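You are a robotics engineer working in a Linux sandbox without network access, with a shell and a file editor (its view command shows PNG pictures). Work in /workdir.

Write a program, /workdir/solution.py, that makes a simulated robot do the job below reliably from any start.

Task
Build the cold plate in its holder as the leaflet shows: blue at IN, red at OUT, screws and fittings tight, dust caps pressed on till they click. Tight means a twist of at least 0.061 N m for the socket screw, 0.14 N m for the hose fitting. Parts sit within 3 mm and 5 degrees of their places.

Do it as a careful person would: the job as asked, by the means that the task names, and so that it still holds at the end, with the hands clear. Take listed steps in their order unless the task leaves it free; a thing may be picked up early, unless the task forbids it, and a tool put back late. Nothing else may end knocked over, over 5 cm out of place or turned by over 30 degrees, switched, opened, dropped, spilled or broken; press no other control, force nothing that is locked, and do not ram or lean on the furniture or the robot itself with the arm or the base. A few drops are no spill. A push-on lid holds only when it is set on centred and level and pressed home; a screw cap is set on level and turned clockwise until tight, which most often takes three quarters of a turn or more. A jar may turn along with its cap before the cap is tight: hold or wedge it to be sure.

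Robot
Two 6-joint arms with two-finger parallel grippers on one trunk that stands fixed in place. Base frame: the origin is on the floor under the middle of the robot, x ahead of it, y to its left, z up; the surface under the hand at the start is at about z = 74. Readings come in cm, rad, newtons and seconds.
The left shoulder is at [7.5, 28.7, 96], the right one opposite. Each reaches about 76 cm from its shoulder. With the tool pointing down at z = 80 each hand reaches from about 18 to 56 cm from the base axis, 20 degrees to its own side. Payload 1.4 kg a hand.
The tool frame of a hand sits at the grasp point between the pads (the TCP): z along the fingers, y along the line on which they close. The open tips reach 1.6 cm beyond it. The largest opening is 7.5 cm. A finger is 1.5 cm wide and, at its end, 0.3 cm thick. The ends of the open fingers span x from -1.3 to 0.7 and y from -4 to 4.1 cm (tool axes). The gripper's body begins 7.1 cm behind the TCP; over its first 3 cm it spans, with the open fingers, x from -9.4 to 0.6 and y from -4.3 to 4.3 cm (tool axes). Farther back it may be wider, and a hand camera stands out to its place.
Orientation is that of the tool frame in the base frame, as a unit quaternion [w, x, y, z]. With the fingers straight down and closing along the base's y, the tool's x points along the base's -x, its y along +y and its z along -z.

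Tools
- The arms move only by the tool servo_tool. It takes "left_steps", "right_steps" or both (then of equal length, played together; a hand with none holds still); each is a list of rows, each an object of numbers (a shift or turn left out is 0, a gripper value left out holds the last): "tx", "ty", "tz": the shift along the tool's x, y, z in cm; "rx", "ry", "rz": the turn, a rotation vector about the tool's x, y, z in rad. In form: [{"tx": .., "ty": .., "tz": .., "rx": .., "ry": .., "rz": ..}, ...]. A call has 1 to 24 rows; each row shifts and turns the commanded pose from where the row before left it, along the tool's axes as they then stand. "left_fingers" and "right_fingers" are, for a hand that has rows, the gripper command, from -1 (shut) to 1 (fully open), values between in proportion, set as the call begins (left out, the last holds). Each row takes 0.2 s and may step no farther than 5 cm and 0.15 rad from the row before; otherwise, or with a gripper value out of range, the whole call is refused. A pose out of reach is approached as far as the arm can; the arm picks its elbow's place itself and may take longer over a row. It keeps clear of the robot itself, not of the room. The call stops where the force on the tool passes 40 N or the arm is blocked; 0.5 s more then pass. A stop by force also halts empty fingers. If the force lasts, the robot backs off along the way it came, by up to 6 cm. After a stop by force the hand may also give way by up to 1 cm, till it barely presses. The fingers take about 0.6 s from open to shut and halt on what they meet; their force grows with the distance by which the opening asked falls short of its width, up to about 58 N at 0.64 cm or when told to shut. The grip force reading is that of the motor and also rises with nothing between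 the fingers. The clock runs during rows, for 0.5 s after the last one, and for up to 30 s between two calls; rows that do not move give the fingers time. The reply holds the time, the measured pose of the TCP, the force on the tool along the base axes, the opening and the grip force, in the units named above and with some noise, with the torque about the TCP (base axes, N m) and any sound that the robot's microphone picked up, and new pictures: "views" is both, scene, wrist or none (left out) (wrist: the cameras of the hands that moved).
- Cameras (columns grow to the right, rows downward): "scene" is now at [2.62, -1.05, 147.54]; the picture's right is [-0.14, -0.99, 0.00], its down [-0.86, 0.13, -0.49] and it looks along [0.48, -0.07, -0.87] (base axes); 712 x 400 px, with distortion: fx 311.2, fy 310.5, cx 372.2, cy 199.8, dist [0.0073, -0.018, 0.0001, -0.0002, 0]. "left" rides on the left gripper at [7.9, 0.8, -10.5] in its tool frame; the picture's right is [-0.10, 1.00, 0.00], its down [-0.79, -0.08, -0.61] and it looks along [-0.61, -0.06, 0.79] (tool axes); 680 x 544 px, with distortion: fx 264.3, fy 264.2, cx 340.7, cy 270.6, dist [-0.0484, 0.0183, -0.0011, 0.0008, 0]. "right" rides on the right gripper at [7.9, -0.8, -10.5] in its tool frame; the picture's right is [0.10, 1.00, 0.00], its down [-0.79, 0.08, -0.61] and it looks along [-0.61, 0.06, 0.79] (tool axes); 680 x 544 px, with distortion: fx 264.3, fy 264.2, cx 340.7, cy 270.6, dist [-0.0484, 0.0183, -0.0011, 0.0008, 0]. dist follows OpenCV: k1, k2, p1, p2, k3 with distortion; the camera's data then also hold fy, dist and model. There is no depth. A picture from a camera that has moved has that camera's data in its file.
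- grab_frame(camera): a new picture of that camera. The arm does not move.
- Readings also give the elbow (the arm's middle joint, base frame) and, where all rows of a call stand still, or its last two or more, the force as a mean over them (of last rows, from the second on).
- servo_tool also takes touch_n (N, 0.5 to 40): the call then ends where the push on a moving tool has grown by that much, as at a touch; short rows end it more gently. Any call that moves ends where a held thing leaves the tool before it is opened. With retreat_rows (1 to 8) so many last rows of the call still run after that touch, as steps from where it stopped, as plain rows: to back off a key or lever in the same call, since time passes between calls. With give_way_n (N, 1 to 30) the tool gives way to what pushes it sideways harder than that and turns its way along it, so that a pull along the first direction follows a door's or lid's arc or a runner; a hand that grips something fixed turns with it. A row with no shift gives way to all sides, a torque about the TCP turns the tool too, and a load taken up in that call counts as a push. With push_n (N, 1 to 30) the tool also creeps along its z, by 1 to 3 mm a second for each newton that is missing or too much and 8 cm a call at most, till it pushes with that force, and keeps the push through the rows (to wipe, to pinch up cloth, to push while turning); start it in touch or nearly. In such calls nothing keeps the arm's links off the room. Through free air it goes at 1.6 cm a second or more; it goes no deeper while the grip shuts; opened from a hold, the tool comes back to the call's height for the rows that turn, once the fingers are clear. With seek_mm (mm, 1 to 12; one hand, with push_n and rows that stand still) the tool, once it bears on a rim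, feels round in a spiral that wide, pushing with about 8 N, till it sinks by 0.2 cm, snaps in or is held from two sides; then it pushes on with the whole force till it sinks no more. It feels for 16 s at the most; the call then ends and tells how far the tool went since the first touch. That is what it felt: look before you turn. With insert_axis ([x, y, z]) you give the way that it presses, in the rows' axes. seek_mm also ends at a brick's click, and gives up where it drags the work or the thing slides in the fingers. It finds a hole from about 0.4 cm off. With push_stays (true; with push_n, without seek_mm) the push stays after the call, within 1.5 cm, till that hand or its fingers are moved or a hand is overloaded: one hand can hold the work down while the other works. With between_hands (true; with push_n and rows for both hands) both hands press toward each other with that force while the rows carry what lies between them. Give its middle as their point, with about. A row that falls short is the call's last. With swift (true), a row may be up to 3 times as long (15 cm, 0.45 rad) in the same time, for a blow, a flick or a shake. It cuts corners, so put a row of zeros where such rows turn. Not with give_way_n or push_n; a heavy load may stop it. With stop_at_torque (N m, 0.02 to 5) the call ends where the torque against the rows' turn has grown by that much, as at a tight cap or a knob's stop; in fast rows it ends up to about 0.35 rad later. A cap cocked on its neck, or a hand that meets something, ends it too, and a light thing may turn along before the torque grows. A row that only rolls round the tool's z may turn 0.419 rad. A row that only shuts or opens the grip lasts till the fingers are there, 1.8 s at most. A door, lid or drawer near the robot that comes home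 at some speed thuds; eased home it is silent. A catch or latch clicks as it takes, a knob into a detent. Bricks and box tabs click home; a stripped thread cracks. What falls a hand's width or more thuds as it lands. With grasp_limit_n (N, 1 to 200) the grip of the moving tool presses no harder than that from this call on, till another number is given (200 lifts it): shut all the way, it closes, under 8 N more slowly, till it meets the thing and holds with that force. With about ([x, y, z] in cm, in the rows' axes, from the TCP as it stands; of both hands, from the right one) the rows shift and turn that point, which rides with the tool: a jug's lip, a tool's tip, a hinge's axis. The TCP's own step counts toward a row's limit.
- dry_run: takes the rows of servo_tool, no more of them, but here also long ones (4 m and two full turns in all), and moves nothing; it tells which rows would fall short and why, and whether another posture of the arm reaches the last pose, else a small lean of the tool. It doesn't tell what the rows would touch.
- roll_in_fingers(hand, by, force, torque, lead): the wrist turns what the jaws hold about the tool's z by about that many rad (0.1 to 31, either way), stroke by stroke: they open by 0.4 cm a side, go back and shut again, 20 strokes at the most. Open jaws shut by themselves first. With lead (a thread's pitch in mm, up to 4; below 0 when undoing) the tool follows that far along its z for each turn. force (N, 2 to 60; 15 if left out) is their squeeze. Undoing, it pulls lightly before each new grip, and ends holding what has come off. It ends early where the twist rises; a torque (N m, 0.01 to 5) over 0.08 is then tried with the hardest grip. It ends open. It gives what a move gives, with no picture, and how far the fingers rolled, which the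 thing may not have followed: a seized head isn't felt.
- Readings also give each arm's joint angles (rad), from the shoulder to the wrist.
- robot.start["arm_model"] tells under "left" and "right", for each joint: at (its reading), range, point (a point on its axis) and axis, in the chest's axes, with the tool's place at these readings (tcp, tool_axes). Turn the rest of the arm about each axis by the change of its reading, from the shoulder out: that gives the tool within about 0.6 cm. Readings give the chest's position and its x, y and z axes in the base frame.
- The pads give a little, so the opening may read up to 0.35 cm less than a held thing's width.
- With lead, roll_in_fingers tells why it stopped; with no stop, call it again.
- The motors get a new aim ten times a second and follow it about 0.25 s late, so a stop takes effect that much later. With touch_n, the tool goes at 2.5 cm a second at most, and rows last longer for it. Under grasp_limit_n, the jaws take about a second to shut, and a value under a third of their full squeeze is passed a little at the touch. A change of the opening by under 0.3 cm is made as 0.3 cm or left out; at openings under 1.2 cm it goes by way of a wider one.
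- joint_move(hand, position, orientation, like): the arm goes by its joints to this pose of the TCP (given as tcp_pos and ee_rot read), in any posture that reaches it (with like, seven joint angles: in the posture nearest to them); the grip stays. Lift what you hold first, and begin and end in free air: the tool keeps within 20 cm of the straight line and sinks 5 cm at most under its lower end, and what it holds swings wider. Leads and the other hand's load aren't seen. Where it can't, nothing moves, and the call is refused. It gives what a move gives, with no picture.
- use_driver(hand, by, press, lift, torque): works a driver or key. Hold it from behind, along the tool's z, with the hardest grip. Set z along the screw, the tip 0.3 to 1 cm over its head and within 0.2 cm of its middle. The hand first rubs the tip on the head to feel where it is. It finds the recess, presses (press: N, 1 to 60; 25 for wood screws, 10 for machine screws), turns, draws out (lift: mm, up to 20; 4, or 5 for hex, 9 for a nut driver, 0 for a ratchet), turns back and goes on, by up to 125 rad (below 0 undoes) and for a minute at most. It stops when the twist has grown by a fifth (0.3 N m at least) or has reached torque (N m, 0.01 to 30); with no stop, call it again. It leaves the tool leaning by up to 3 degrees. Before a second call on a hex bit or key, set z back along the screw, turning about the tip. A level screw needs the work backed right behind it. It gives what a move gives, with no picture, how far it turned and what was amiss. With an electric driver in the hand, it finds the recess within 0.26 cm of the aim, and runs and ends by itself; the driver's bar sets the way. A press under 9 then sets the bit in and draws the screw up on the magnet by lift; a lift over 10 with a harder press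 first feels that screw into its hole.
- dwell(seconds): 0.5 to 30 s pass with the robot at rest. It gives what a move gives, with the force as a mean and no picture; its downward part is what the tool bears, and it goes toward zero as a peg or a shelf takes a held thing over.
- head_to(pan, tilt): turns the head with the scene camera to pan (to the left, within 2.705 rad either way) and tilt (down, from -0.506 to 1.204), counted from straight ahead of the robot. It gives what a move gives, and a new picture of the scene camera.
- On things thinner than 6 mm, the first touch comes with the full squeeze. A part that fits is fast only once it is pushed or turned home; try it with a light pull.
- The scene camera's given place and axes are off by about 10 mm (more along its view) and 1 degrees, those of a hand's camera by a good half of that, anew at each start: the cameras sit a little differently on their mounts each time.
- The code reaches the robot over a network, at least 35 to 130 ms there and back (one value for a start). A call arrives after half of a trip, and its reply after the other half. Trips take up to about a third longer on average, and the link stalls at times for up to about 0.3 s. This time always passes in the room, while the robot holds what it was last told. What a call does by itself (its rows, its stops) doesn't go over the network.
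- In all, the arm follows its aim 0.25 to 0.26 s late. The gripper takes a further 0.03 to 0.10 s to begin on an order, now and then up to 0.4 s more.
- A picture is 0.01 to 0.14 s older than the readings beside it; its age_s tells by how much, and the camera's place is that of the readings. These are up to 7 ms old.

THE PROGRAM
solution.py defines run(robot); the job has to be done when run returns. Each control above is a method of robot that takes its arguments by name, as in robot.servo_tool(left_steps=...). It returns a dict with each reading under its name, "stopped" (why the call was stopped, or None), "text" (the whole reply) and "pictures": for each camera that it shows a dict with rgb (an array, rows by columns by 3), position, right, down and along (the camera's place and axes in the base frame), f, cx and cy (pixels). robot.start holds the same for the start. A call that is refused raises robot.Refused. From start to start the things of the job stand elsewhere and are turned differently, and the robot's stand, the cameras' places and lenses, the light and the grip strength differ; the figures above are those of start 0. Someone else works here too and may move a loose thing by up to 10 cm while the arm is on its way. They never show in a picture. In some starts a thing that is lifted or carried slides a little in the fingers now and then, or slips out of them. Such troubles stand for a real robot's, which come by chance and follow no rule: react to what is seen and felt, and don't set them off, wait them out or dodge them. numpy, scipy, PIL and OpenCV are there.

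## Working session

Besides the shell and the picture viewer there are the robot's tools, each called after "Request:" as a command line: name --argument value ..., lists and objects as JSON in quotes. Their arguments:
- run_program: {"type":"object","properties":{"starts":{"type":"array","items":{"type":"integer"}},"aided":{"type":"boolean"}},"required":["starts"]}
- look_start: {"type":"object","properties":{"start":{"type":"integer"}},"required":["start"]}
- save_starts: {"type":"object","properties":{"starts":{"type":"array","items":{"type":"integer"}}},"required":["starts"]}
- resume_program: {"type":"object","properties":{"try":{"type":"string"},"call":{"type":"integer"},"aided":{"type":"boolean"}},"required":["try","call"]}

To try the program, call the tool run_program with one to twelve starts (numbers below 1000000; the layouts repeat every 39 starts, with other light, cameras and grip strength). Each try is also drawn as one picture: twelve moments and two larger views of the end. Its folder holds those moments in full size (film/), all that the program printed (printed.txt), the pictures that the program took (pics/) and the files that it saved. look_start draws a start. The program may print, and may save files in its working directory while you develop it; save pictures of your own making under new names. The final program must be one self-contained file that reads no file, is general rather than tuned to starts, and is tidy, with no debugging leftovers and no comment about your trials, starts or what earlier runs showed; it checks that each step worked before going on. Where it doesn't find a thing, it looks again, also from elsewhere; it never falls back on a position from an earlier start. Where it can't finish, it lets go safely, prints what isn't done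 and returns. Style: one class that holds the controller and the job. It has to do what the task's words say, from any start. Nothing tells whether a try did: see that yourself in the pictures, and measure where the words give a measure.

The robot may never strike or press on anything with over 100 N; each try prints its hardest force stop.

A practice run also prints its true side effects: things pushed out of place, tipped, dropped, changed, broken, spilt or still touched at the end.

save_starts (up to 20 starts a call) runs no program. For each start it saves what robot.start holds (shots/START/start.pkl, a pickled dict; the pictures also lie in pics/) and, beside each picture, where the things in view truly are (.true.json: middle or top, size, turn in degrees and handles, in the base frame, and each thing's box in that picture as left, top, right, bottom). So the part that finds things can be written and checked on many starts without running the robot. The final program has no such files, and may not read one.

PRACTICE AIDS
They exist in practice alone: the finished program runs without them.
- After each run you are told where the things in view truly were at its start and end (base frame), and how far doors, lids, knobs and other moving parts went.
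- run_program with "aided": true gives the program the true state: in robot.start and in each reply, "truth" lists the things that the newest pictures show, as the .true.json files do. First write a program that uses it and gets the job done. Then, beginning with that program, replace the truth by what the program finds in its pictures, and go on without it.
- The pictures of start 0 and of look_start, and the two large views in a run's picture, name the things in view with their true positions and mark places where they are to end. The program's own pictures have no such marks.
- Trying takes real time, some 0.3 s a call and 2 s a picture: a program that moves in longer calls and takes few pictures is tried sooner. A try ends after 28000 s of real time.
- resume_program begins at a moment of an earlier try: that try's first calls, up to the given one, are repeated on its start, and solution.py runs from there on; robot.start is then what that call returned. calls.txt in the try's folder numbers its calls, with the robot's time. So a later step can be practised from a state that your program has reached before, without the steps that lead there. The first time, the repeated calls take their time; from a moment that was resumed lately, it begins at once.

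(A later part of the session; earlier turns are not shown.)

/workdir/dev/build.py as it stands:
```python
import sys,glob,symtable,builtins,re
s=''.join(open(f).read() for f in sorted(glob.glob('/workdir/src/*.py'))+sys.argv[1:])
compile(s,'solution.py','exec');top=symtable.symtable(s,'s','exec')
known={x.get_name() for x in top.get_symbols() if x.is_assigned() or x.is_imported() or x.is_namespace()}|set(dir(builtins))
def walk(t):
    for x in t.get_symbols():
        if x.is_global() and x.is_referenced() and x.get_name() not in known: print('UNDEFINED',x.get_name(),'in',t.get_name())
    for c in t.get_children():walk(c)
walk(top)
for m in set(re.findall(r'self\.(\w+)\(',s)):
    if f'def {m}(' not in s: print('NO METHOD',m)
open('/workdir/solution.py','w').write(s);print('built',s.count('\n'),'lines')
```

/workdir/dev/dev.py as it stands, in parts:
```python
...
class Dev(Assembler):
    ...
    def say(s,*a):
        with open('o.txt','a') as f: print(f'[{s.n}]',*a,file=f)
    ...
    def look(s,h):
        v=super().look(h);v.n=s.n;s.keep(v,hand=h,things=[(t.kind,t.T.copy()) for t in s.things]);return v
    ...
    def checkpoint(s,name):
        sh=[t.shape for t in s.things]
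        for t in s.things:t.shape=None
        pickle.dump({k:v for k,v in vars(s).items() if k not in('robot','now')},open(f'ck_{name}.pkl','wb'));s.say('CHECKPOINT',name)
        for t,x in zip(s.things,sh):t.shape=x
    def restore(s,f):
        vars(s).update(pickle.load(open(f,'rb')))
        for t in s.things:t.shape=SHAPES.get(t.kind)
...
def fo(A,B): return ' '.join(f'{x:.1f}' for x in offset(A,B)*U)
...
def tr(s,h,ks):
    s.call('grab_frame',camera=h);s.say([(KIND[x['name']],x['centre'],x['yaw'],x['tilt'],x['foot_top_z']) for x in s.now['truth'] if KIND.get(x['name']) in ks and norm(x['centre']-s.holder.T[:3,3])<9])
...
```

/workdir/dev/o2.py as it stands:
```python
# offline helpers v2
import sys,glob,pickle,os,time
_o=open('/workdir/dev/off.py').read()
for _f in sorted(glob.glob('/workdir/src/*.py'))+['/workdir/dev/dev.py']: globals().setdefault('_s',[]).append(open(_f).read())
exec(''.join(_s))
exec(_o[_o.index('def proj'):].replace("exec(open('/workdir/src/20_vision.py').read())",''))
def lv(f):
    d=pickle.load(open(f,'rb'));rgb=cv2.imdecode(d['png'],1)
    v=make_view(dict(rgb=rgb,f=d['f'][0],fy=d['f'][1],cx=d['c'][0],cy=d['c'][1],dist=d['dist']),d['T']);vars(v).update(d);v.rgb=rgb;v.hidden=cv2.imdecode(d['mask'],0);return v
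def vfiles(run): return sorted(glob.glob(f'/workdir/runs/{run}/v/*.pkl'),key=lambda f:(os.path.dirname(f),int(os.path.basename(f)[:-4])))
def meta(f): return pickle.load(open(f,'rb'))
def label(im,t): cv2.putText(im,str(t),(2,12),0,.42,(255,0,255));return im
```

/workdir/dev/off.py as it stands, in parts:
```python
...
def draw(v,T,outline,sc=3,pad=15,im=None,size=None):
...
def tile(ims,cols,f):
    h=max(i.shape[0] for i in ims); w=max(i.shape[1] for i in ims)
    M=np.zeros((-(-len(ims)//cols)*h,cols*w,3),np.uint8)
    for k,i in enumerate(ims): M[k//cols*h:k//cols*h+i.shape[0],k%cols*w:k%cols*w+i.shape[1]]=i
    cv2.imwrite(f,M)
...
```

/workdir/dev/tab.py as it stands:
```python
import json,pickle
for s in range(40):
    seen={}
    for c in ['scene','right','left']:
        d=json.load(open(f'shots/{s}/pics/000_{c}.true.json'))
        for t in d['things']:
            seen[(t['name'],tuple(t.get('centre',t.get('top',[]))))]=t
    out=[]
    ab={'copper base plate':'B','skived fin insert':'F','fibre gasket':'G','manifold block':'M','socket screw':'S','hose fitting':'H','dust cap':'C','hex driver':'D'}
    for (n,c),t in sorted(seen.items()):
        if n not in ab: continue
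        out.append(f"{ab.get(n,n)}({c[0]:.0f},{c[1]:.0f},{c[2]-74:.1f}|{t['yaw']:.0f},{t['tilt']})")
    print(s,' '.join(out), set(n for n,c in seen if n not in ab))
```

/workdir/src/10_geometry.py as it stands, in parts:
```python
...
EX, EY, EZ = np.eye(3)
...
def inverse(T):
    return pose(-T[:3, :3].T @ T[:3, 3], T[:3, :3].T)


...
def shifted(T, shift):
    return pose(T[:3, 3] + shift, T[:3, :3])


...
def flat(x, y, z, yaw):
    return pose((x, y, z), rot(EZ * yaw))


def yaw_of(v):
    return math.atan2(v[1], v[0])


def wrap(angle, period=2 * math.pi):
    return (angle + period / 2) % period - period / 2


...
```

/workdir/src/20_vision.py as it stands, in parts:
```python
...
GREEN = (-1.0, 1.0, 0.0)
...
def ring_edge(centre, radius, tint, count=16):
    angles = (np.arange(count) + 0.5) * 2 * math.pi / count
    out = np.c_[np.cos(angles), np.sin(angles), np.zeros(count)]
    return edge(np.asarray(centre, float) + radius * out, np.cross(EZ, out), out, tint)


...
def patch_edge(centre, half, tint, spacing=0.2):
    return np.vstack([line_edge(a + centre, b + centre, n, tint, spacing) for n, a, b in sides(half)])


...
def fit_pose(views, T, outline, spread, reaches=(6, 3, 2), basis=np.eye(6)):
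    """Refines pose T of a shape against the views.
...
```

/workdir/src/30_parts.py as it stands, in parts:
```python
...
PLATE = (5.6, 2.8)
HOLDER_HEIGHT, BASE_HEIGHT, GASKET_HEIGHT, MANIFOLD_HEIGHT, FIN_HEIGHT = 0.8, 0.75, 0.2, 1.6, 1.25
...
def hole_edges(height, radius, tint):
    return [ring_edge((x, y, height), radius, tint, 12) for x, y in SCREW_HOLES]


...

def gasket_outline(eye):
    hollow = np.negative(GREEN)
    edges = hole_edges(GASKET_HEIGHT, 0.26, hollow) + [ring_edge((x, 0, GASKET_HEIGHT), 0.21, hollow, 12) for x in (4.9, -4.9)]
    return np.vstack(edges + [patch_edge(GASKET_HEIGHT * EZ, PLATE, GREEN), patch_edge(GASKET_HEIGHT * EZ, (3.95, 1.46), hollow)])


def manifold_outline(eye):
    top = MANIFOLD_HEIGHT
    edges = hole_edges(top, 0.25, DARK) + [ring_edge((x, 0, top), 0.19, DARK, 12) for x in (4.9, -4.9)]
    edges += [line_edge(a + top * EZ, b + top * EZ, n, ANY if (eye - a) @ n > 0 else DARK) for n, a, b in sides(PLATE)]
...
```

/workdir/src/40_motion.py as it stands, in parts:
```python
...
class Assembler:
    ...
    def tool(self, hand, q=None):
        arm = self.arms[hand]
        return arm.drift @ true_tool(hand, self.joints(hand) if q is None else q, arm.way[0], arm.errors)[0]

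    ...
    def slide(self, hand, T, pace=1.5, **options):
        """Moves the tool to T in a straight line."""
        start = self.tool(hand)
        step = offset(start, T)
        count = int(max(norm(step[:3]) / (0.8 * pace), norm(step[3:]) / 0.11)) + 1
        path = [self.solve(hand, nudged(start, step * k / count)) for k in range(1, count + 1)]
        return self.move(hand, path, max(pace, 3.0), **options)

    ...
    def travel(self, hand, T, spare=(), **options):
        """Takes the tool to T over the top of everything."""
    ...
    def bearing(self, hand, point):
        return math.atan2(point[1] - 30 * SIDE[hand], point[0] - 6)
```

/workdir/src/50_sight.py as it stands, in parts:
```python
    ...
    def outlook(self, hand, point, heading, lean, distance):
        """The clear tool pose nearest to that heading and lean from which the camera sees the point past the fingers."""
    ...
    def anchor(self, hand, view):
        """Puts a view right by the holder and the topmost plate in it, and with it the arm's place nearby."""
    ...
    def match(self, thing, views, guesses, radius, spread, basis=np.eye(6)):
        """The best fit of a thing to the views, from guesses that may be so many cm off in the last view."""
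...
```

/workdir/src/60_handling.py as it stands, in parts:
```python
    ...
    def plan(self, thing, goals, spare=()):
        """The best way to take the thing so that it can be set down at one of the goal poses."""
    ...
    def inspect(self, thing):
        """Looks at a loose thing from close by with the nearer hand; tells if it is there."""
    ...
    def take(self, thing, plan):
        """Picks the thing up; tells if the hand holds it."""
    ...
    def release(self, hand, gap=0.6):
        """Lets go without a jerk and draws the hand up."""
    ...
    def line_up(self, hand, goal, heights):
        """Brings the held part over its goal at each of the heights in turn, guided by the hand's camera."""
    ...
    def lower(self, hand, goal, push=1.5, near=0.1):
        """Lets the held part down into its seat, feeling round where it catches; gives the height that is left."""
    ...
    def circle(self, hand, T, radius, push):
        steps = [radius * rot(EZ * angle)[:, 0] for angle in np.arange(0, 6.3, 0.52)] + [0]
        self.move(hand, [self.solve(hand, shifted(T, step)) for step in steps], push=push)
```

View /workdir/runs/021_start8/pics/000_scene.png

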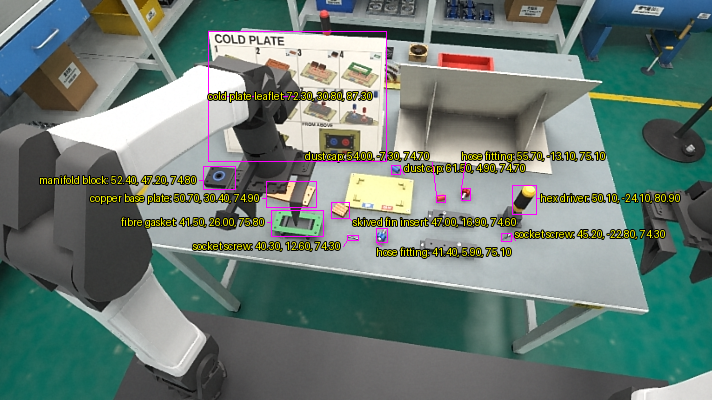

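```bash
cd /workdir && python dev/tab.py 2>/dev/null | head -50 | cut -c1-260
```

```text
0 B(48,17,0.9|105,0) C(48,-26,0.7|72,90) C(57,-12,0.7|34,90) G(36,16,1.8|-90,0) D(45,-34,6.9|-90,2) H(31,-8,1.1|-97,90) H(52,-28,1.1|-105,90) M(51,32,0.8|-135,0) F(34,3,0.6|-160,0) F(57,15,0.6|40,0) S(31,-13,0.3|-146,85) S(31,-36,0.3|-134,85) S(32,-19,0.3|124,
1 B(51,19,0.9|-6,0) C(55,-11,0.7|86,90) C(58,-10,0.7|162,90) G(36,21,1.8|-90,0) D(45,-29,6.9|-90,2) H(44,-13,2.3|-90,0) H(49,-24,1.1|84,90) M(41,42,0.8|-107,0) F(36,32,0.6|-1,0) F(37,7,0.6|173,0) S(31,-7,0.3|-64,85) S(36,-5,0.3|-147,84) S(38,-14,0.3|-101,85) S
2 B(42,26,0.9|132,0) C(50,-10,0.7|-48,90) C(61,10,0.7|97,90) G(32,26,1.8|-90,0) D(40,-24,6.9|-90,2) H(38,-8,2.3|-90,0) H(42,-9,1.1|132,90) M(31,42,0.8|34,0) F(31,8,0.6|50,0) F(46,-19,0.6|-176,0) S(26,9,0.3|48,85) S(28,2,0.3|-169,85) S(34,0,0.3|169,85) S(41,-18
3 B(39,14,0.9|-55,0) C(38,-26,1.0|-106,0) C(50,4,0.7|71,90) G(26,16,1.8|-90,0) D(35,-34,6.9|-90,2) H(26,-3,1.1|154,90) H(46,-24,1.1|-72,90) M(29,32,0.8|53,0) F(28,6,0.6|164,0) F(42,-16,0.6|111,0) S(21,-5,0.3|-173,85) S(26,-27,0.6|-75,97) S(28,-22,0.3|-95,85) S
4 B(53,28,0.9|-98,0) C(55,-3,0.7|-114,90) C(61,-12,0.7|92,90) G(42,26,1.8|-90,0) D(50,-24,6.9|-90,2) H(53,-18,1.1|-134,90) H(57,-9,1.1|96,90) M(54,48,0.8|173,0) F(38,38,0.6|53,0) F(38,-23,0.6|-77,0) S(34,-16,0.3|-62,85) S(38,-9,0.3|79,85) S(42,2,0.3|156,85) S(
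5 B(58,22,0.9|-105,0) C(61,-22,0.7|-52,90) C(64,-17,0.7|-145,90) G(46,21,1.8|-90,0) D(55,-29,6.9|-90,2) H(44,-1,1.1|172,90) H(49,-30,1.1|98,90) M(49,36,0.8|-81,0) F(47,11,0.6|-163,0) F(61,-10,0.6|0,0) S(40,0,0.3|144,85) S(41,-25,0.3|159,85) S(46,-14,1.7|-90,0)
6 B(40,11,0.9|-82,0) C(30,-34,0.7|100,90) C(43,-25,0.7|-123,90) G(26,11,1.8|-90,0) D(35,-39,6.9|-90,2) H(31,-17,1.5|69,44) H(37,-32,1.1|-117,90) M(39,32,0.8|-156,0) F(21,13,0.6|123,0) F(26,-9,0.6|80,0) S(19,-20,0.3|-118,84) S(19,-10,0.3|151,85) S(23,-25,0.3|11
7 B(47,17,0.9|11,0) C(46,-22,1.0|-79,0) C(53,-5,0.7|-85,90) G(32,21,1.8|-90,0) D(40,-29,6.9|-90,2) H(38,-17,2.3|-90,0) H(44,-14,1.1|131,90) M(50,48,0.8|-154,0) F(35,-27,0.6|178,0) F(51,-10,0.6|121,0) S(28,-12,0.3|170,85) S(29,-0,0.3|169,85) S(33,-20,0.3|-103,8
8 B(51,30,0.9|-98,0) C(54,-7,0.7|116,90) C(62,5,0.7|-122,90) G(42,26,1.8|-90,0) D(50,-24,6.9|-90,2) H(41,6,1.1|-20,90) H(56,-13,1.1|156,90) M(52,47,0.8|-88,0) F(41,44,0.6|-27,0) F(47,17,0.6|69,0) S(40,13,0.3|-170,85) S(40,-12,1.7|-90,0) S(45,-23,0.3|-157,85) S
9 B(53,15,0.9|-67,0) C(57,-16,0.7|78,90) C(57,-28,0.7|28,90) G(36,16,1.8|-90,0) D(45,-34,6.9|-90,2) H(50,-16,1.1|150,90) H(56,-21,1.1|178,90) M(56,32,0.8|72,0) F(39,1,0.6|-93,0) F(58,4,0.6|-170,0) S(31,-27,0.3|-151,84) S(38,-8,0.3|-158,85) S(39,-34,0.3|-173,85
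10 B(51,25,0.9|-86,0) C(53,-14,0.7|-69,90) C(60,-14,0.7|-9,90) G(42,21,1.8|-90,0) D(50,-29,6.9|-90,2) H(54,5,1.9|-65,90) H(56,-24,1.1|-122,90) M(60,26,0.8|88,0) F(36,21,0.6|-29,0) F(63,10,0.6|-150,0) S(38,2,0.3|-111,85) S(43,-16,0.3|-124,85) S(44,-6,0.3|-140,8
11 B(52,22,0.9|115,0) C(54,-18,0.7|-156,90) C(60,-9,0.7|117,90) G(42,21,1.8|-90,0) D(50,-29,6.9|-90,2) H(48,-17,2.3|-90,0) H(54,-4,1.9|-14,90) M(49,41,0.8|30,0) F(43,4,0.6|76,0) F(65,12,0.6|26,0) S(35,-9,0.3|-116,84) S(36,-12,0.3|-110,85) S(38,-4,0.3|-147,85) 
12 B(48,31,0.9|101,0) C(50,-9,0.7|-162,90) C(55,-4,0.7|162,90) G(36,31,1.8|-90,0) D(45,-19,6.9|-90,2) H(40,-4,1.1|-138,90) H(49,-14,1.1|93,90) M(44,47,0.8|-161,0) F(30,20,0.6|-71,0) F(36,19,0.6|-90,0) S(30,-1,0.3|177,85) S(30,5,0.3|165,85) S(32,-13,0.3|-104,85
13 B(41,16,0.9|3,0) C(50,-11,0.7|-66,90) C(52,-22,0.7|-29,90) G(32,21,1.8|-90,0) D(40,-29,6.9|-90,2) H(44,-12,1.1|164,90) H(47,-18,1.1|-98,90) M(43,37,0.8|-171,0) F(28,0,0.6|7,0) F(55,4,0.6|78,0) S(25,-7,0.3|156,85) S(26,-15,0.3|-143,85) S(30,-25,0.3|-107,85) 
14 B(43,6,0.9|152,0) C(48,-27,0.7|171,90) C(51,-20,0.7|97,90) G(32,11,1.8|-90,0) D(40,-39,6.9|-90,2) H(37,-18,1.0|-29,114) H(46,-22,1.1|-110,90) M(42,24,0.8|-107,0) F(32,-10,0.6|-139,0) F(34,-36,0.6|60,0) S(26,-23,0.3|-133,85) S(28,-17,0.3|170,85) S(35,-20,0.3
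15 B(48,17,0.9|119,0) C(52,-16,0.7|68,90) C(57,-20,0.7|-56,90) G(36,16,1.8|-90,0) D(45,-34,6.9|-90,2) H(32,-10,1.1|-71,90) H(40,-34,1.1|-116,90) M(58,33,0.8|82,0) F(35,-4,0.6|115,0) F(59,1,0.6|179,0) S(32,-39,0.3|-81,85) S(32,-27,0.3|-89,85) S(37,-23,0.3|133,8
16 B(54,26,0.9|-93,0) C(62,-4,0.7|178,90) G(42,26,1.8|-90,0) D(50,-24,6.9|-90,2) H(38,-0,1.1|-166,90) H(61,-8,1.1|-16,90) M(51,43,0.8|-11,0) F(35,5,0.6|-48,0) F(44,5,0.6|10,0) S(35,-9,0.3|156,85) S(36,-24,0.3|165,85) S(43,-11,0.3|174,85) S(45,-2,0.3|159,85) se
17 B(46,34,0.9|-90,0) C(54,-14,0.7|147,90) C(55,-6,0.7|-83,90) G(36,31,1.8|-90,0) D(45,-19,6.9|-90,2) H(31,-16,1.1|-176,90) H(44,-3,2.3|-90,0) M(36,51,0.8|19,0) F(33,6,0.6|-113,0) F(38,11,0.6|-143,0) S(28,4,0.3|-113,84) S(30,-1,0.3|-166,85) S(31,-8,0.3|169,85)
18 B(37,19,0.9|-124,0) C(44,-20,0.7|-72,90) C(48,-12,0.7|-176,90) G(26,16,1.8|-90,0) D(35,-34,6.9|-90,2) H(39,-22,1.1|60,90) H(40,-15,1.1|-125,90) M(37,37,0.8|121,0) F(21,1,0.6|-35,0) F(27,5,0.6|-53,0) S(21,-25,0.3|143,85) S(22,-18,0.3|-166,85) S(29,-2,0.3|103
19 B(39,25,0.9|-94,0) C(47,-18,0.7|105,90) C(48,1,0.7|29,90) G(26,26,1.8|-90,0) D(35,-24,6.9|-90,2) H(38,-7,1.1|-10,90) H(38,-16,1.0|66,113) M(32,43,0.8|-47,0) F(22,-21,0.6|41,0) F(24,-1,0.6|67,0) S(26,-8,1.7|-90,0) S(27,-21,0.3|-56,85) S(30,-10,0.3|-156,85) S
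20 B(47,27,0.9|-1,0) C(47,1,0.7|-35,90) C(48,-3,0.7|-27,90) G(32,31,1.8|-90,0) D(40,-19,6.9|-90,2) H(32,-15,1.1|10,90) H(41,-1,1.4|13,69) M(48,44,0.8|126,0) F(46,-13,0.6|65,0) F(47,57,0.6|61,0) S(24,-2,0.3|-109,85) S(25,-11,0.3|147,85) S(33,12,0.3|137,84) S(33
21 B(52,27,0.9|-80,0) C(57,-13,0.7|-126,90) C(57,0,0.7|-15,90) G(36,26,1.8|-90,0) D(45,-24,6.9|-90,2) H(52,-6,1.1|63,90) H(53,-18,1.1|84,90) M(40,46,0.8|-49,0) F(33,9,0.6|131,0) F(43,36,0.6|-13,0) S(36,-6,1.7|-10,0) S(36,0,0.3|-112,85) S(37,-18,0.3|-39,85) S(3
22 B(54,24,0.9|-83,0) C(59,-12,0.7|-34,90) C(61,-21,0.7|163,90) G(46,21,1.8|-90,0) D(55,-29,6.9|-90,2) H(49,-12,1.1|152,90) H(51,-17,1.1|180,90) M(54,41,0.8|-50,0) F(46,2,0.6|125,0) F(67,-11,0.6|45,0) S(38,3,0.3|-120,85) S(41,-2,0.3|178,85) S(43,-23,0.3|-119,8
23 B(48,27,0.9|-56,0) C(51,-17,0.7|42,90) C(57,-4,0.7|176,90) G(36,26,1.8|-90,0) D(45,-24,6.9|-90,2) H(34,-21,1.0|-49,113) H(45,-3,1.0|101,113) M(44,49,0.8|106,0) F(33,40,0.6|-29,0) F(51,-12,0.6|-134,0) S(33,-6,0.3|-155,85) S(34,2,0.3|151,84) S(41,-28,0.3|-139
24 B(55,14,0.9|131,0) C(56,-29,0.7|-6,90) C(57,-20,0.7|149,90) G(42,16,1.8|-90,0) D(50,-34,6.9|-90,2) H(43,-12,1.1|-65,90) H(48,-22,2.3|-90,0) M(50,33,0.8|22,0) F(38,26,0.6|-26,0) F(60,-13,0.6|36,0) S(36,-26,0.3|-51,85) S(37,-4,0.3|-143,85) S(40,-22,1.7|-90,0)
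25 B(58,15,0.9|-137,0) C(61,-13,1.0|-103,0) C(62,-18,0.7|-58,90) G(42,16,1.8|-90,0) D(50,-34,6.9|-90,2) H(52,-18,1.1|62,90) H(56,-30,1.1|43,90) M(59,29,0.8|-96,0) F(39,2,0.6|87,0) F(44,31,0.6|90,0) S(35,-23,0.3|-123,85) S(39,-31,0.3|54,84) S(46,-12,0.3|143,85)
26 B(44,25,0.9|-99,0) C(42,-9,0.7|-75,90) C(44,-24,0.7|176,90) G(26,21,1.8|-90,0) D(35,-29,6.9|-90,2) H(39,-14,1.1|66,90) H(44,-14,1.1|77,90) M(33,35,0.8|138,0) F(20,25,0.6|-118,0) F(29,8,0.6|-42,0) S(22,-25,0.3|-127,85) S(27,3,0.3|156,85) S(29,-4,0.3|-49,84) 
27 B(57,31,0.9|-87,0) C(48,-7,0.7|121,90) C(57,12,0.7|45,90) G(36,31,1.8|-90,0) D(45,-19,6.9|-90,2) H(49,-13,1.1|4,90) H(51,-2,1.1|37,90) M(49,49,0.8|-103,0) F(38,43,0.6|-132,0) F(56,4,0.6|131,0) S(34,-16,0.3|163,85) S(36,-4,1.7|-90,0) S(38,-3,0.3|-155,85) S(4
28 B(53,26,0.9|-89,0) C(44,-28,0.7|-87,90) C(62,-11,0.7|-145,90) G(42,21,1.8|-90,0) D(50,-29,6.9|-90,2) H(52,-12,1.1|32,90) H(56,-18,1.1|38,90) M(63,26,0.8|-77,0) F(42,5,0.6|-114,0) F(46,32,0.6|-102,0) S(36,-21,0.3|-159,85) S(36,-4,0.3|-105,85) S(43,-14,0.3|-1
29 B(40,16,0.9|87,0) C(45,-18,0.7|-82,90) C(48,-24,0.7|47,90) G(32,16,1.8|-90,0) D(40,-34,6.9|-90,2) H(45,-8,1.9|-48,90) H(49,-12,1.1|-176,90) M(44,30,0.8|-122,0) F(31,4,0.6|131,0) F(50,17,0.6|-6,0) S(29,-13,0.6|133,74) S(30,-2,0.3|66,85) S(30,-22,1.7|-90,0) S
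30 B(51,26,0.9|117,0) C(50,-20,0.7|-79,90) C(56,1,0.7|52,90) G(36,26,1.8|-90,0) D(45,-24,6.9|-90,2) H(35,5,1.1|-41,90) H(51,-11,1.1|68,90) M(51,44,0.8|-112,0) F(31,-13,0.6|44,0) F(42,-3,0.6|3,0) S(30,-22,0.3|-147,85) S(36,-8,1.7|-90,0) S(40,-9,0.3|169,85) S(48
31 B(49,18,0.9|145,0) C(50,-22,0.7|143,90) C(57,-16,0.7|23,90) G(36,21,1.8|-90,0) D(45,-29,6.9|-90,2) H(44,-8,1.0|50,113) H(49,-16,1.1|-116,90) M(49,37,0.8|-117,0) F(32,8,0.6|39,0) F(57,-2,0.6|89,0) S(30,-11,0.3|156,85) S(31,-26,0.3|-145,84) S(38,-14,0.3|170,8
32 B(45,25,0.9|-63,0) C(48,-10,0.7|170,90) C(48,-20,0.7|53,90) G(32,21,1.8|-90,0) D(40,-29,6.9|-90,2) H(34,4,1.1|121,90) H(48,-14,1.1|140,90) M(39,39,0.8|-95,0) F(28,2,0.6|136,0) F(56,6,0.6|65,0) S(26,-18,0.3|140,85) S(34,-2,0.3|-100,85) S(35,-7,0.3|-117,85) S
33 B(56,11,0.9|50,0) C(60,-33,0.7|-90,90) C(62,-19,0.7|146,90) G(42,11,1.8|-90,0) D(50,-39,6.9|-90,2) H(53,-34,1.1|141,90) H(55,-21,1.1|76,90) M(49,28,0.8|-148,0) F(40,-13,0.6|-44,0) F(61,-10,0.6|176,0) S(34,-15,0.3|78,85) S(36,-26,0.3|43,84) S(46,-18,0.3|-86,
34 B(48,18,0.9|-112,0) C(51,-29,0.7|78,90) C(51,-14,0.7|165,90) G(32,16,1.8|-90,0) D(40,-34,6.9|-90,2) H(35,-26,1.1|-37,90) H(35,-8,1.1|156,90) M(32,32,0.8|-156,0) F(27,-31,0.6|134,0) F(45,-15,0.6|-32,0) S(24,-6,0.3|-108,84) S(31,-7,0.3|-166,85) S(34,-4,0.3|16
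35 B(51,19,0.9|19,0) C(51,-14,0.7|109,90) C(56,-10,0.7|55,90) G(36,16,1.8|-90,0) D(45,-34,6.9|-90,2) H(41,-28,1.1|82,90) H(44,-13,1.0|-21,114) M(44,38,0.8|-156,0) F(34,-4,0.6|131,0) F(47,10,0.6|166,0) S(30,-11,0.3|-162,85) S(30,-19,0.3|-31,85) S(36,-9,0.3|-138
36 B(59,35,0.9|66,0) C(61,1,0.7|177,90) C(67,-2,0.7|-11,90) G(46,31,1.8|-90,0) D(55,-19,6.9|-90,2) H(52,15,1.1|118,85) H(53,2,1.1|56,90) M(49,54,0.8|171,0) F(45,17,0.6|138,0) F(66,6,0.6|-21,0) S(40,14,0.3|131,85) S(46,-6,1.7|-90,0) S(46,11,0.3|-145,84) S(49,-7
37 B(58,20,0.9|-100,0) C(58,-29,0.7|155,90) C(61,-8,0.7|93,90) G(42,21,1.8|-90,0) D(50,-29,6.9|-90,2) H(40,-4,1.1|-124,90) H(61,-20,1.1|-8,90) M(50,42,0.8|160,0) F(36,-9,0.6|-172,0) F(49,22,0.6|-2,0) S(35,-5,0.3|-106,85) S(43,1,0.3|-85,85) S(53,-11,0.3|-105,85
38 B(52,24,0.9|-109,0) C(61,-15,0.7|42,90) C(63,-5,0.7|128,90) G(42,21,1.8|-90,0) D(50,-29,6.9|-90,2) H(43,-2,1.1|74,90) H(54,-13,1.1|41,90) M(56,40,0.8|38,0) F(34,16,0.6|86,0) F(61,21,0.6|-17,0) S(35,-9,0.3|176,85) S(38,3,0.3|139,84) S(46,-7,0.3|146,85) S(54,
39 B(48,17,0.9|105,0) C(48,-26,0.7|72,90) C(57,-12,0.7|34,90) G(36,16,1.8|-90,0) D(45,-34,6.9|-90,2) H(31,-8,1.1|-97,90) H(52,-28,1.1|-105,90) M(51,32,0.8|-135,0) F(34,3,0.6|-160,0) F(57,15,0.6|40,0) S(31,-13,0.3|-146,85) S(31,-36,0.3|-134,85) S(32,-19,0.3|124
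```

```bash
cd /workdir && cat > dev/e7.py <<'EOF'
def main(s):
    s.restore('/workdir/runs/020_start8/ck_base.pkl')
    get=lambda k:[t for t in s.things if t.kind==k and not t.fitted][0]
    t=[t for t in s.things if t.kind=='base'][0]
    seat=flat(*t.T[:2,3],74.8,-np.pi/2+wrap(yaw_of(t.T[:3,0])+np.pi/2,np.pi))
    for k,rel,gate,up in(('fin',(2.1,0,.5),.45,.0),('fin',(-2.1,0,.5),.45,.0),('gasket',(0,0,.75),1.15,.4),('manifold',(0,0,.95),.95,0)):
        t=get(k);s.inspect(t);goals=[seat@flat(*rel,y) for y in ((0,) if k=='manifold' else (0,np.pi))]
        p=s.plan(t,goals,[x for x in s.things if x.fitted]+[s.holder]);h=p.hand;a=s.arms[h]
        assert s.take(t,p)
        s.travel(h,shifted(p.goal,3.5*EZ)@inverse(s.arms[h].grasp))
        s.line_up(h,p.goal,(gate+.2,gate))
        if k=='fin':
            T=p.goal@inverse(a.grasp);rep=lambda w:(s.say(w,fo(p.goal,s.tool(h)@a.grasp),s.now[h+'_wrist_force']),tr(s,h,[k]))
            s.slide(h,T,.25,push=0);rep('down')
            for r,F in((.1,2),(.2,2),(.3,3),(.15,8),(.15,14)):
                z=s.tool(h)[2,3]-T[2,3];s.circle(h,shifted(T,z*EZ),r,F);rep((r,F))
        else: s.lower(h,shifted(p.goal,EZ*up),near=.3 if k=='gasket' else .1)
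        s.release(h);t.T=p.goal
        s.travel(h,s.outlook(h,seat[:3,3],s.bearing(h,seat[:3,3]),.2,9),**{h+'_fingers':1.})
        v=s.anchor(h,s.look(h));f=s.match(t,[v],[t.T],.5,(.3,.3,.3,.05,.05,.05));t.fitted=True
        tr(s,h,[k])
        s.checkpoint(k)
EOF
python dev/build.py dev/dev.py dev/e7.py; grep -n "^ *8[5-8]" runs/020_start8/calls.txt | head
```

```text
built 1123 lines
85:85 103.6 s servo_tool
86:86 103.6 s grab_frame
87:87 103.8 s grab_frame
88:88 106.8 s servo_tool
```

Request:
resume_program --try "020_start8" --call 87 --aided true

```text
start 8: the program ran to its end; ended at 313 s after 176 calls; force stops 0; side effects: none; picture: runs/022_start8/film.png
truly, at the start (base frame, cm): copper base plate middle [50.7, 30.4, 74.9], turned -98.0 degrees; skived fin insert middle [40.9, 43.5, 74.6], turned -27.0 degrees; skived fin insert middle [47.0, 16.9, 74.6], turned 69.0 degrees; fibre gasket middle [41.5, 26.0, 75.8], turned -90.0 degrees; manifold block middle [52.4, 47.2, 74.8], turned -88.0 degrees; socket screw middle [48.3, -8.0, 75.7], turned 18.0 degrees; socket screw middle [40.3, 12.6, 74.3], turned -170.0 degrees; socket screw middle [40.5, -11.5, 75.7], turned -90.0 degrees; socket screw middle [45.2, -22.8, 74.3], turned -157.0 degrees; hose fitting middle [41.4, 5.9, 75.1], turned -20.0 degrees; dust cap middle [61.5, 4.9, 74.7], turned -122.0 degrees; hose fitting middle [55.7, -13.1, 75.1], turned 156.0 degrees; dust cap middle [54.0, -7.3, 74.7], turned 116.0 degrees; hex driver middle [50.1, -24.1, 80.9], turned -90.0 degrees; cold plate leaflet middle [72.3, 30.8, 87.3], turned -86.0 degrees
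truly, at the end (base frame, cm): copper base plate middle [53.5, 8.0, 75.7], turned 90.0 degrees; fibre gasket middle [51.8, 7.9, 76.7], turned -93.0 degrees; manifold block middle [54.1, 7.8, 77.6], turned -90.0 degrees; socket screw middle [48.3, -8.0, 75.7], turned 18.0 degrees; socket screw middle [40.3, 12.6, 74.3], turned -170.0 degrees; socket screw middle [45.2, -22.8, 74.3], turned -157.0 degrees; hose fitting middle [41.4, 5.9, 75.1], turned -20.0 degrees; dust cap middle [61.5, 4.9, 74.7], turned -122.0 degrees; hose fitting middle [55.7, -13.1, 75.1], turned 156.0 degrees; dust cap middle [54.0, -7.3, 74.7], turned 116.0 degrees; cold plate leaflet middle [72.3, 30.8, 87.3], turned -86.0 degrees; hex driver middle [50.1, -24.1, 80.9], turned -90.0 degrees; fansink leaflet middle [75.6, -15.0, 87.3], turned 90.0 degrees
```

```bash
cd /workdir && cat runs/022_start8/o.txt | cut -c1-200
```

```text
[89] match fin 0.74 n127 d -1.7 1.8 0.1 0.0 -0.0 -0.2
[89] plan fin left hd63 lean24 m8.12 goal(53.52,5.88,75.30|y-90.1 t0.0@0)
[92] match fin 0.80 n115 d 0.5 1.6 0.8 0.0 -0.0 -0.5
[95] match fin 0.90 n115 d -1.5 -1.2 0.1 0.1 -0.0 0.1
[98] settle True 2 calls 0.1 -0.2 0.8 -0.1 0.0 -0.1
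[101] take True w3.15
[103] anchor 0.3 -0.2 0.8 0.0 -0.0 -0.1
[103] match fin 0.96 n70 d 0.1 0.2 0.6 0.1 0.3 -0.0
[103] grasp True 0.96 n70 -0.4 0.2 -0.5 -0.0 0.3 0.1
[114] settle False 10 calls -0.7 1.1 -2.1 0.1 0.3 -0.2
[115] anchor 0.1 -0.8 -0.6 -0.0 -0.0 -0.1
[115] grasp True 0.73 n70 0.0 0.0 -0.0 -0.0 0.2 0.0
[126] settle False 10 calls -0.1 0.1 0.8 0.0 -0.1 0.1
[127] down -1.5 -0.9 0.8 0.0 0.0 -0.1 [-2.5, 1.9, 1.4]
[128] [('fin', [53.5, 5.9, 76.2], -90.0, 0, [75.6, 76.9])]
[129] (0.1, 2) 0.9 0.8 0.8 -0.1 -0.2 0.1 [3.5, -2.4, 0.1]
[130] [('fin', [53.5, 5.9, 76.1], -91.0, 1, [75.4, 76.8])]
[131] (0.2, 2) 0.5 -0.2 0.7 -0.1 -0.2 0.1 [3.1, -1.9, 0.6]
[132] [('fin', [53.5, 5.9, 76.1], -91.0, 0, [75.4, 76.7])]
[133] (0.3, 3) 0.7 0.3 0.4 0.1 0.2 0.2 [5.0, -2.5, 2.1]
[134] [('fin', [53.5, 5.9, 76.0], -91.0, 0, [75.4, 76.7])]
[135] (0.15, 8) -0.7 -1.0 -2.9 -0.1 -0.2 -0.1 [-1.5, 0.8, 5.5]
[136] [('fin', [53.5, 5.9, 75.9], -91.0, 0, [75.3, 76.6])]
[137] (0.15, 14) -1.2 -0.8 -5.1 -0.1 -0.0 -0.2 [2.3, -1.1, 12.6]
[138] [('fin', [53.5, 5.9, 76.0], -91.0, 0, [75.3, 76.6])]
[143] anchor 0.2 0.3 -0.6 0.0 -0.0 0.1
[143] match fin 0.78 n127 d 0.2 -0.2 -0.7 0.2 -0.4 -0.2
[144] [('fin', [53.5, 5.9, 76.0], -91.0, 0, [75.3, 76.6])]
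[144] CHECKPOINT fin
[146] match fin 0.83 n115 d -1.8 -0.2 0.4 -0.0 -0.0 -0.3
[146] plan fin left hd-21 lean17 m8.21 goal(53.53,10.08,75.30|y89.9 t0.0@0)
[149] match fin 0.90 n115 d -0.2 0.4 0.3 -0.0 -0.1 -0.0
[152] match fin 0.72 n115 d -0.7 -0.4 -1.0 -0.0 -0.0 0.1
[158] settle False 5 calls 0.4 -0.2 0.1 -0.0 -0.2 0.2
[161] take True w3.15
[163] anchor 0.8 -0.3 1.2 -0.1 -0.0 -0.1
[163] match fin 0.93 n73 d 0.4 -0.0 -0.1 0.0 1.9 -0.0
[163] grasp True 0.93 n73 -0.4 -0.0 0.2 -0.0 1.9 0.0
[171] settle True 7 calls -0.4 -0.0 -0.7 0.0 -0.0 0.1
[172] anchor 0.1 -0.8 -0.8 -0.0 0.0 -0.1
[172] grasp True 0.83 n73 0.0 0.0 0.0 -0.0 -0.1 0.0
[180] settle True 7 calls 0.5 -0.1 0.5 -0.0 0.1 0.1
[181] down 1.6 0.4 1.8 -0.1 -0.3 -0.1 [0.3, 0.4, -0.1]
[182] [('fin', [53.5, 5.9, 76.0], -91.0, 0, [75.3, 76.6]), ('fin', [53.7, 10.0, 76.3], 90.0, 2, [75.6, 77.0])]
[183] (0.1, 2) 1.0 -0.9 2.4 -0.1 -0.4 -0.2 [5.2, -1.6, 0.1]
[184] [('fin', [53.5, 5.9, 76.0], -91.0, 0, [75.3, 76.6]), ('fin', [53.7, 10.0, 76.2], 90.0, 2, [75.5, 76.9])]
[185] (0.2, 2) -0.8 -0.9 0.6 0.2 0.1 -0.1 [0.7, 1.1, 0.5]
[186] [('fin', [53.5, 5.9, 76.0], -91.0, 0, [75.3, 76.6]), ('fin', [53.5, 10.1, 76.1], 90.0, 1, [75.4, 76.8])]
[187] (0.3, 3) -0.4 -0.4 -0.2 0.3 0.2 -0.2 [2.9, -0.3, 2.0]
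[188] [('fin', [53.5, 5.9, 76.0], -91.0, 0, [75.3, 76.6]), ('fin', [53.5, 10.0, 76.0], 90.0, 1, [75.3, 76.7])]
[189] (0.15, 8) -0.9 -0.6 -2.8 0.2 0.3 -0.2 [1.9, -1.4, 6.8]
[190] [('fin', [53.5, 5.9, 76.0], -91.0, 0, [75.3, 76.6]), ('fin', [53.6, 10.0, 76.0], 90.0, 0, [75.3, 76.6])]
[191] (0.15, 14) -1.6 -1.3 -5.5 0.1 0.1 -0.3 [3.0, -2.1, 10.7]
[192] [('fin', [53.5, 5.9, 76.0], -91.0, 0, [75.3, 76.6]), ('fin', [53.6, 10.0, 76.0], 90.0, 0, [75.3, 76.6])]
[197] anchor 0.8 0.8 -0.4 0.0 -0.0 0.1
[197] match fin 0.90 n127 d 0.5 -0.3 -0.7 0.3 -0.7 -0.1
[198] [('fin', [53.5, 5.9, 76.0], -91.0, 0, [75.3, 76.6]), ('fin', [53.6, 10.0, 76.0], 90.0, 0, [75.3, 76.6])]
[198] CHECKPOINT fin
[200] match gasket 0.94 n338 d -2.1 0.1 0.6 0.0 -0.1 -0.0
[200] plan gasket left hd-90 lean31 m7.73 goal(53.53,7.98,75.55|y-90.1 t0.0@0)
[203] match gasket 0.78 n338 d -0.5 2.2 -0.1 0.1 0.1 0.2
[206] match gasket 0.64 n338 d -0.5 0.8 -1.2 -0.1 0.1 0.0
[210] settle True 3 calls 0.7 0.4 -0.4 -0.2 -0.1 -0.2
[213] take True w5.55
[215] anchor 1.6 0.0 1.6 0.0 -0.1 -0.0
[215] match gasket 0.63 n300 d 0.1 -1.2 0.9 -0.1 0.4 0.0
[215] grasp True 0.63 n300 -1.5 0.1 -0.1 0.3 -0.1 -0.2
[217] settle True 1 calls 0.2 0.2 1.1 0.2 0.4 -0.1
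[218] anchor 2.0 0.9 1.5 -0.1 -0.1 0.1
[218] grasp True 0.67 n300 0.0 0.0 0.0 0.1 -0.1 -0.0
[220] settle True 1 calls -0.3 0.0 -0.2 -0.2 -0.1 0.0
[225] lower 0.60 5 calls
[230] anchor 0.0 -0.4 -0.0 0.0 0.0 -0.1
[230] match gasket 0.39 n285 d -1.6 -3.8 2.0 -0.6 -0.3 -0.3
[231] [('gasket', [53.4, 7.7, 76.6], -90.0, 20, [75.6, 77.7])]
[231] CHECKPOINT gasket
[233] match manifold 0.96 n364 d -1.3 0.7 1.1 0.1 -0.1 -0.4
[233] plan manifold left hd-88 lean10 m7.10 goal(53.53,7.98,75.75|y-90.1 t0.0@0)
[236] match manifold 0.92 n364 d -2.7 0.1 -0.4 0.4 0.1 0.2
[239] match manifold 0.92 n364 d 0.5 0.7 -0.3 0.2 0.1 -0.0
[241] settle True 1 calls 0.6 0.1 -0.5 0.2 -0.0 0.1
[244] take True w5.59
[246] anchor -0.9 -0.1 -0.6 -0.0 -0.0 -0.1
[246] match manifold 0.85 n319 d -0.0 -0.2 1.8 -0.0 0.2 -0.2
[246] grasp True 0.85 n319 -0.6 -0.0 -1.7 0.2 -0.0 0.2
[250] settle True 3 calls -0.3 0.1 -0.2 0.3 -0.1 0.1
[251] anchor 0.7 -0.1 -0.1 0.0 -0.0 -0.1
[251] grasp True 0.89 n319 0.0 0.0 -0.0 0.0 0.0 -0.0
[252] settle True 0 calls -0.1 -0.5 0.4 0.1 0.0 -0.2
[257] lower 0.96 5 calls
[262] anchor -0.2 -0.7 -0.7 -0.0 -0.0 -0.1
[262] match manifold 0.26 n364 d -4.1 -1.1 -5.0 1.2 -0.2 -2.2
[263] [('manifold', [54.1, 7.8, 77.6], -90.0, 0, [76.8, 78.4])]
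[263] CHECKPOINT manifold
```

```bash
cd /workdir && cat > /tmp/a.py <<'EOF'
exec(open('/workdir/dev/o2.py').read())
ims=[]
for n in (203,206,218,230):
    v=lv(f'/workdir/runs/022_start8/v/{n}.pkl')
    T=[T for k,T in v.things if k=='gasket'][0]
    f=fit_pose([v],T,gasket_outline,(.5,.5,.5,.05,.05,.05),(6,3,2,2))
    print(n,f.score,fo(T,f.T))
    ims.append(draw(v,f.T,gasket_outline,size=(640,520)))
tile(ims,2,'/tmp/a.png')
EOF
python /tmp/a.py
```

```text
203 0.8281159595966964 -0.5 1.0 -0.4 0.6 0.4 0.1
206 0.7413353453059639 -0.5 -1.4 -1.6 0.4 0.5 -0.1
218 0.669795261488532 0.0 -0.1 -0.2 -0.1 0.2 -0.1
230 0.3472314852917478 -0.9 -3.4 0.7 -0.4 -0.8 -0.1
```

View /tmp/a.png

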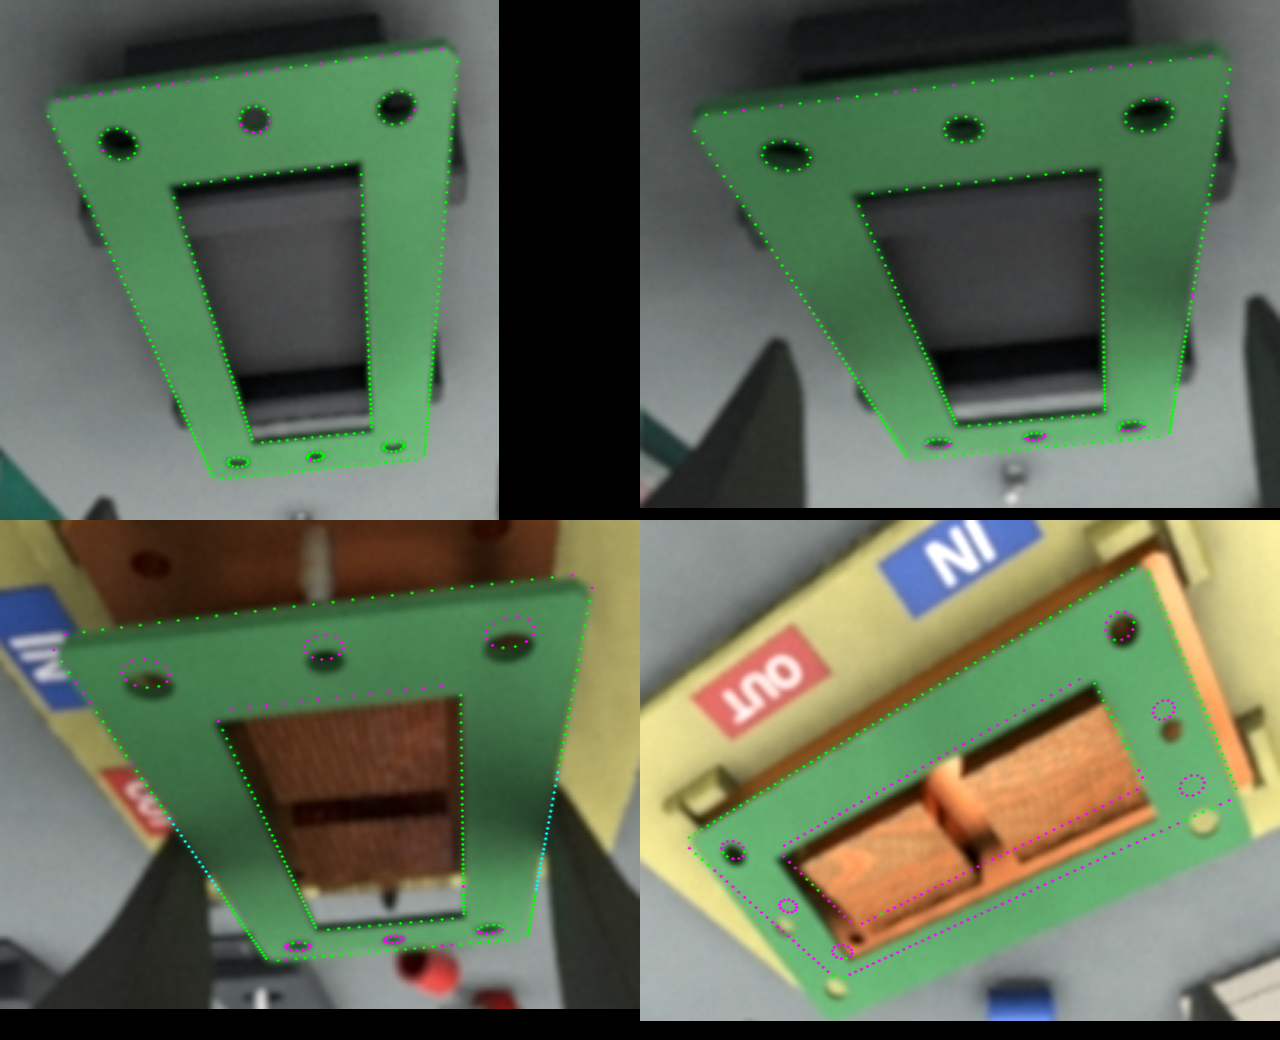

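```bash
cd /workdir && cat > /tmp/ed.py <<'EOF'
exec(open('/workdir/dev/ed.py').read())
redef('''
def gasket_outline(eye):
    """Where a wall of the gasket shows, the green ends at that wall's foot."""
    hollow = np.negative(GREEN)
    edges = hole_edges(GASKET_HEIGHT, 0.26, hollow) + [ring_edge((x, 0, GASKET_HEIGHT), 0.21, hollow, 12) for x in (4.9, -4.9)]
    edges = np.vstack(edges + [patch_edge(GASKET_HEIGHT * EZ, PLATE, GREEN), patch_edge(GASKET_HEIGHT * EZ, (3.95, 1.46), hollow)])
    edges[np.sum((eye - edges[:, :3]) * edges[:, 6:9], 1) > 0, 2] = 0
    return edges
''')
EOF
python /tmp/ed.py; python /tmp/a.py
```

```text
203 0.7647232390447404 -0.5 1.0 -0.4 0.5 0.5 0.1
206 0.6831571663279336 -0.5 -1.3 -1.6 0.3 0.5 -0.1
218 0.6682999976038559 -0.0 -2.1 -0.4 0.3 0.3 -0.1
230 0.3664642918470416 -0.0 -3.4 0.8 -0.2 -0.5 -0.0
```

View /tmp/a.png

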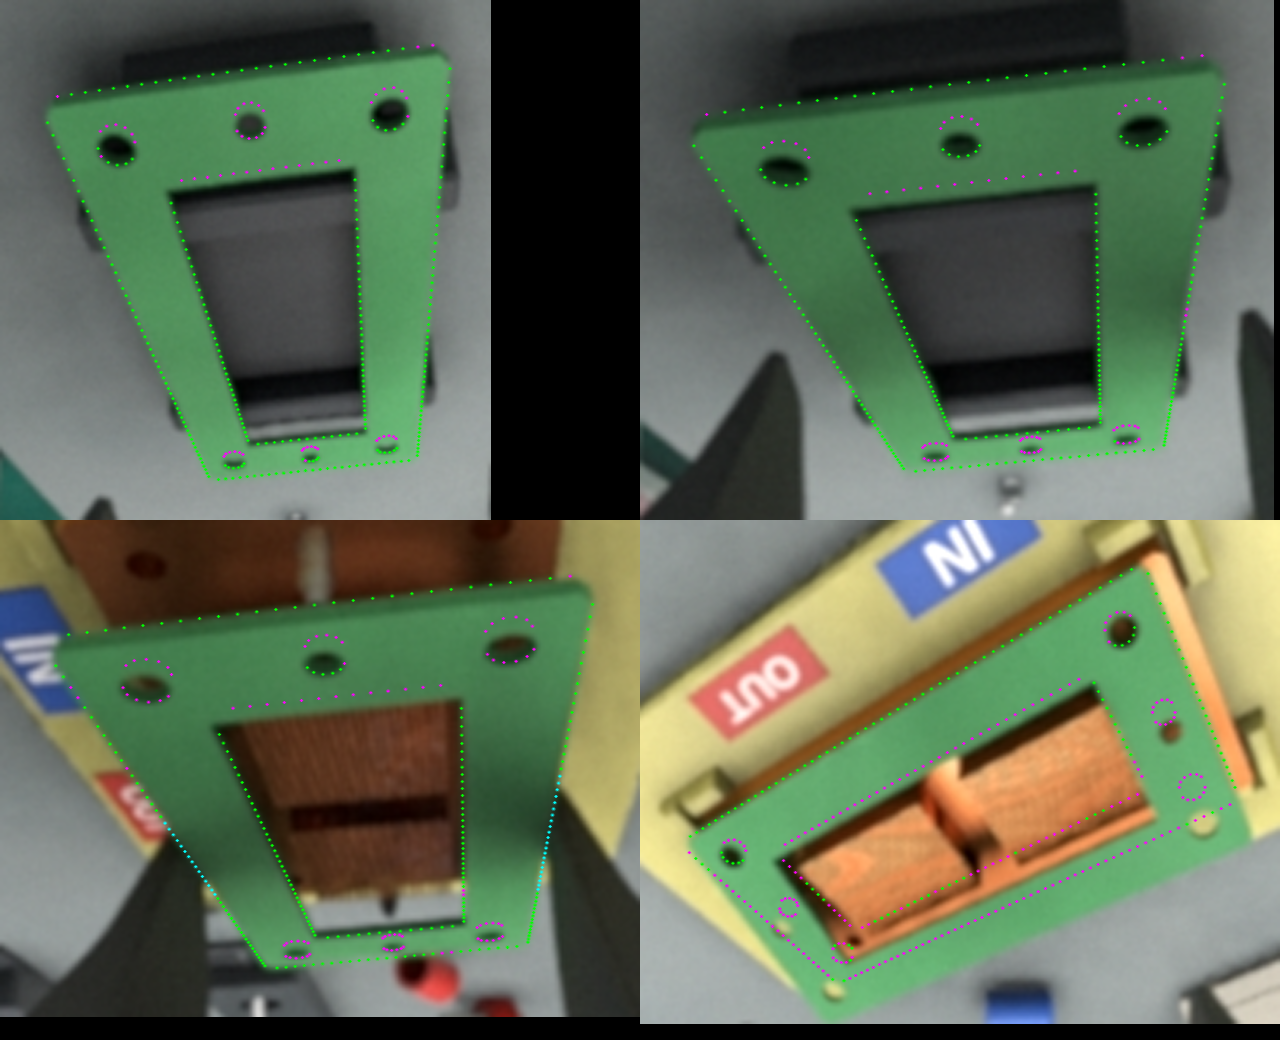

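```bash
cd /workdir && cat > /tmp/ed.py <<'EOF'
exec(open('/workdir/dev/ed.py').read())
redef('''
def gasket_outline(eye):
    """Where an outer wall of the gasket shows, the green ends at that wall's foot."""
    hollow = np.negative(GREEN)
    outer = patch_edge(GASKET_HEIGHT * EZ, PLATE, GREEN)
    outer[np.sum((eye - outer[:, :3]) * outer[:, 6:9], 1) > 0, 2] = 0.03
    holes = hole_edges(GASKET_HEIGHT, 0.26, hollow) + [ring_edge((x, 0, GASKET_HEIGHT), 0.21, hollow, 12) for x in (4.9, -4.9)]
    return np.vstack(holes + [outer, patch_edge(GASKET_HEIGHT * EZ, (3.95, 1.46), hollow)])
''')
EOF
python /tmp/ed.py; python /tmp/a.py
sed -i "s#runs/020_start8/ck_base.pkl#runs/022_start8/ck_fin.pkl#; s#(('fin',(2.1,0,.5),.45,.0),('fin',(-2.1,0,.5),.45,.0),#(#" dev/e7.py; python dev/build.py dev/dev.py dev/e7.py
```

```text
203 0.8719922911523575 -0.5 1.1 -0.4 0.6 0.4 0.1
206 0.753676730124887 -0.5 -1.3 -1.6 0.3 0.5 -0.1
218 0.7445367608528626 -0.0 -1.9 -0.3 0.3 0.3 -0.1
230 0.40658583769241424 -0.3 -3.4 1.4 -0.4 -1.0 -0.1
built 1126 lines
```

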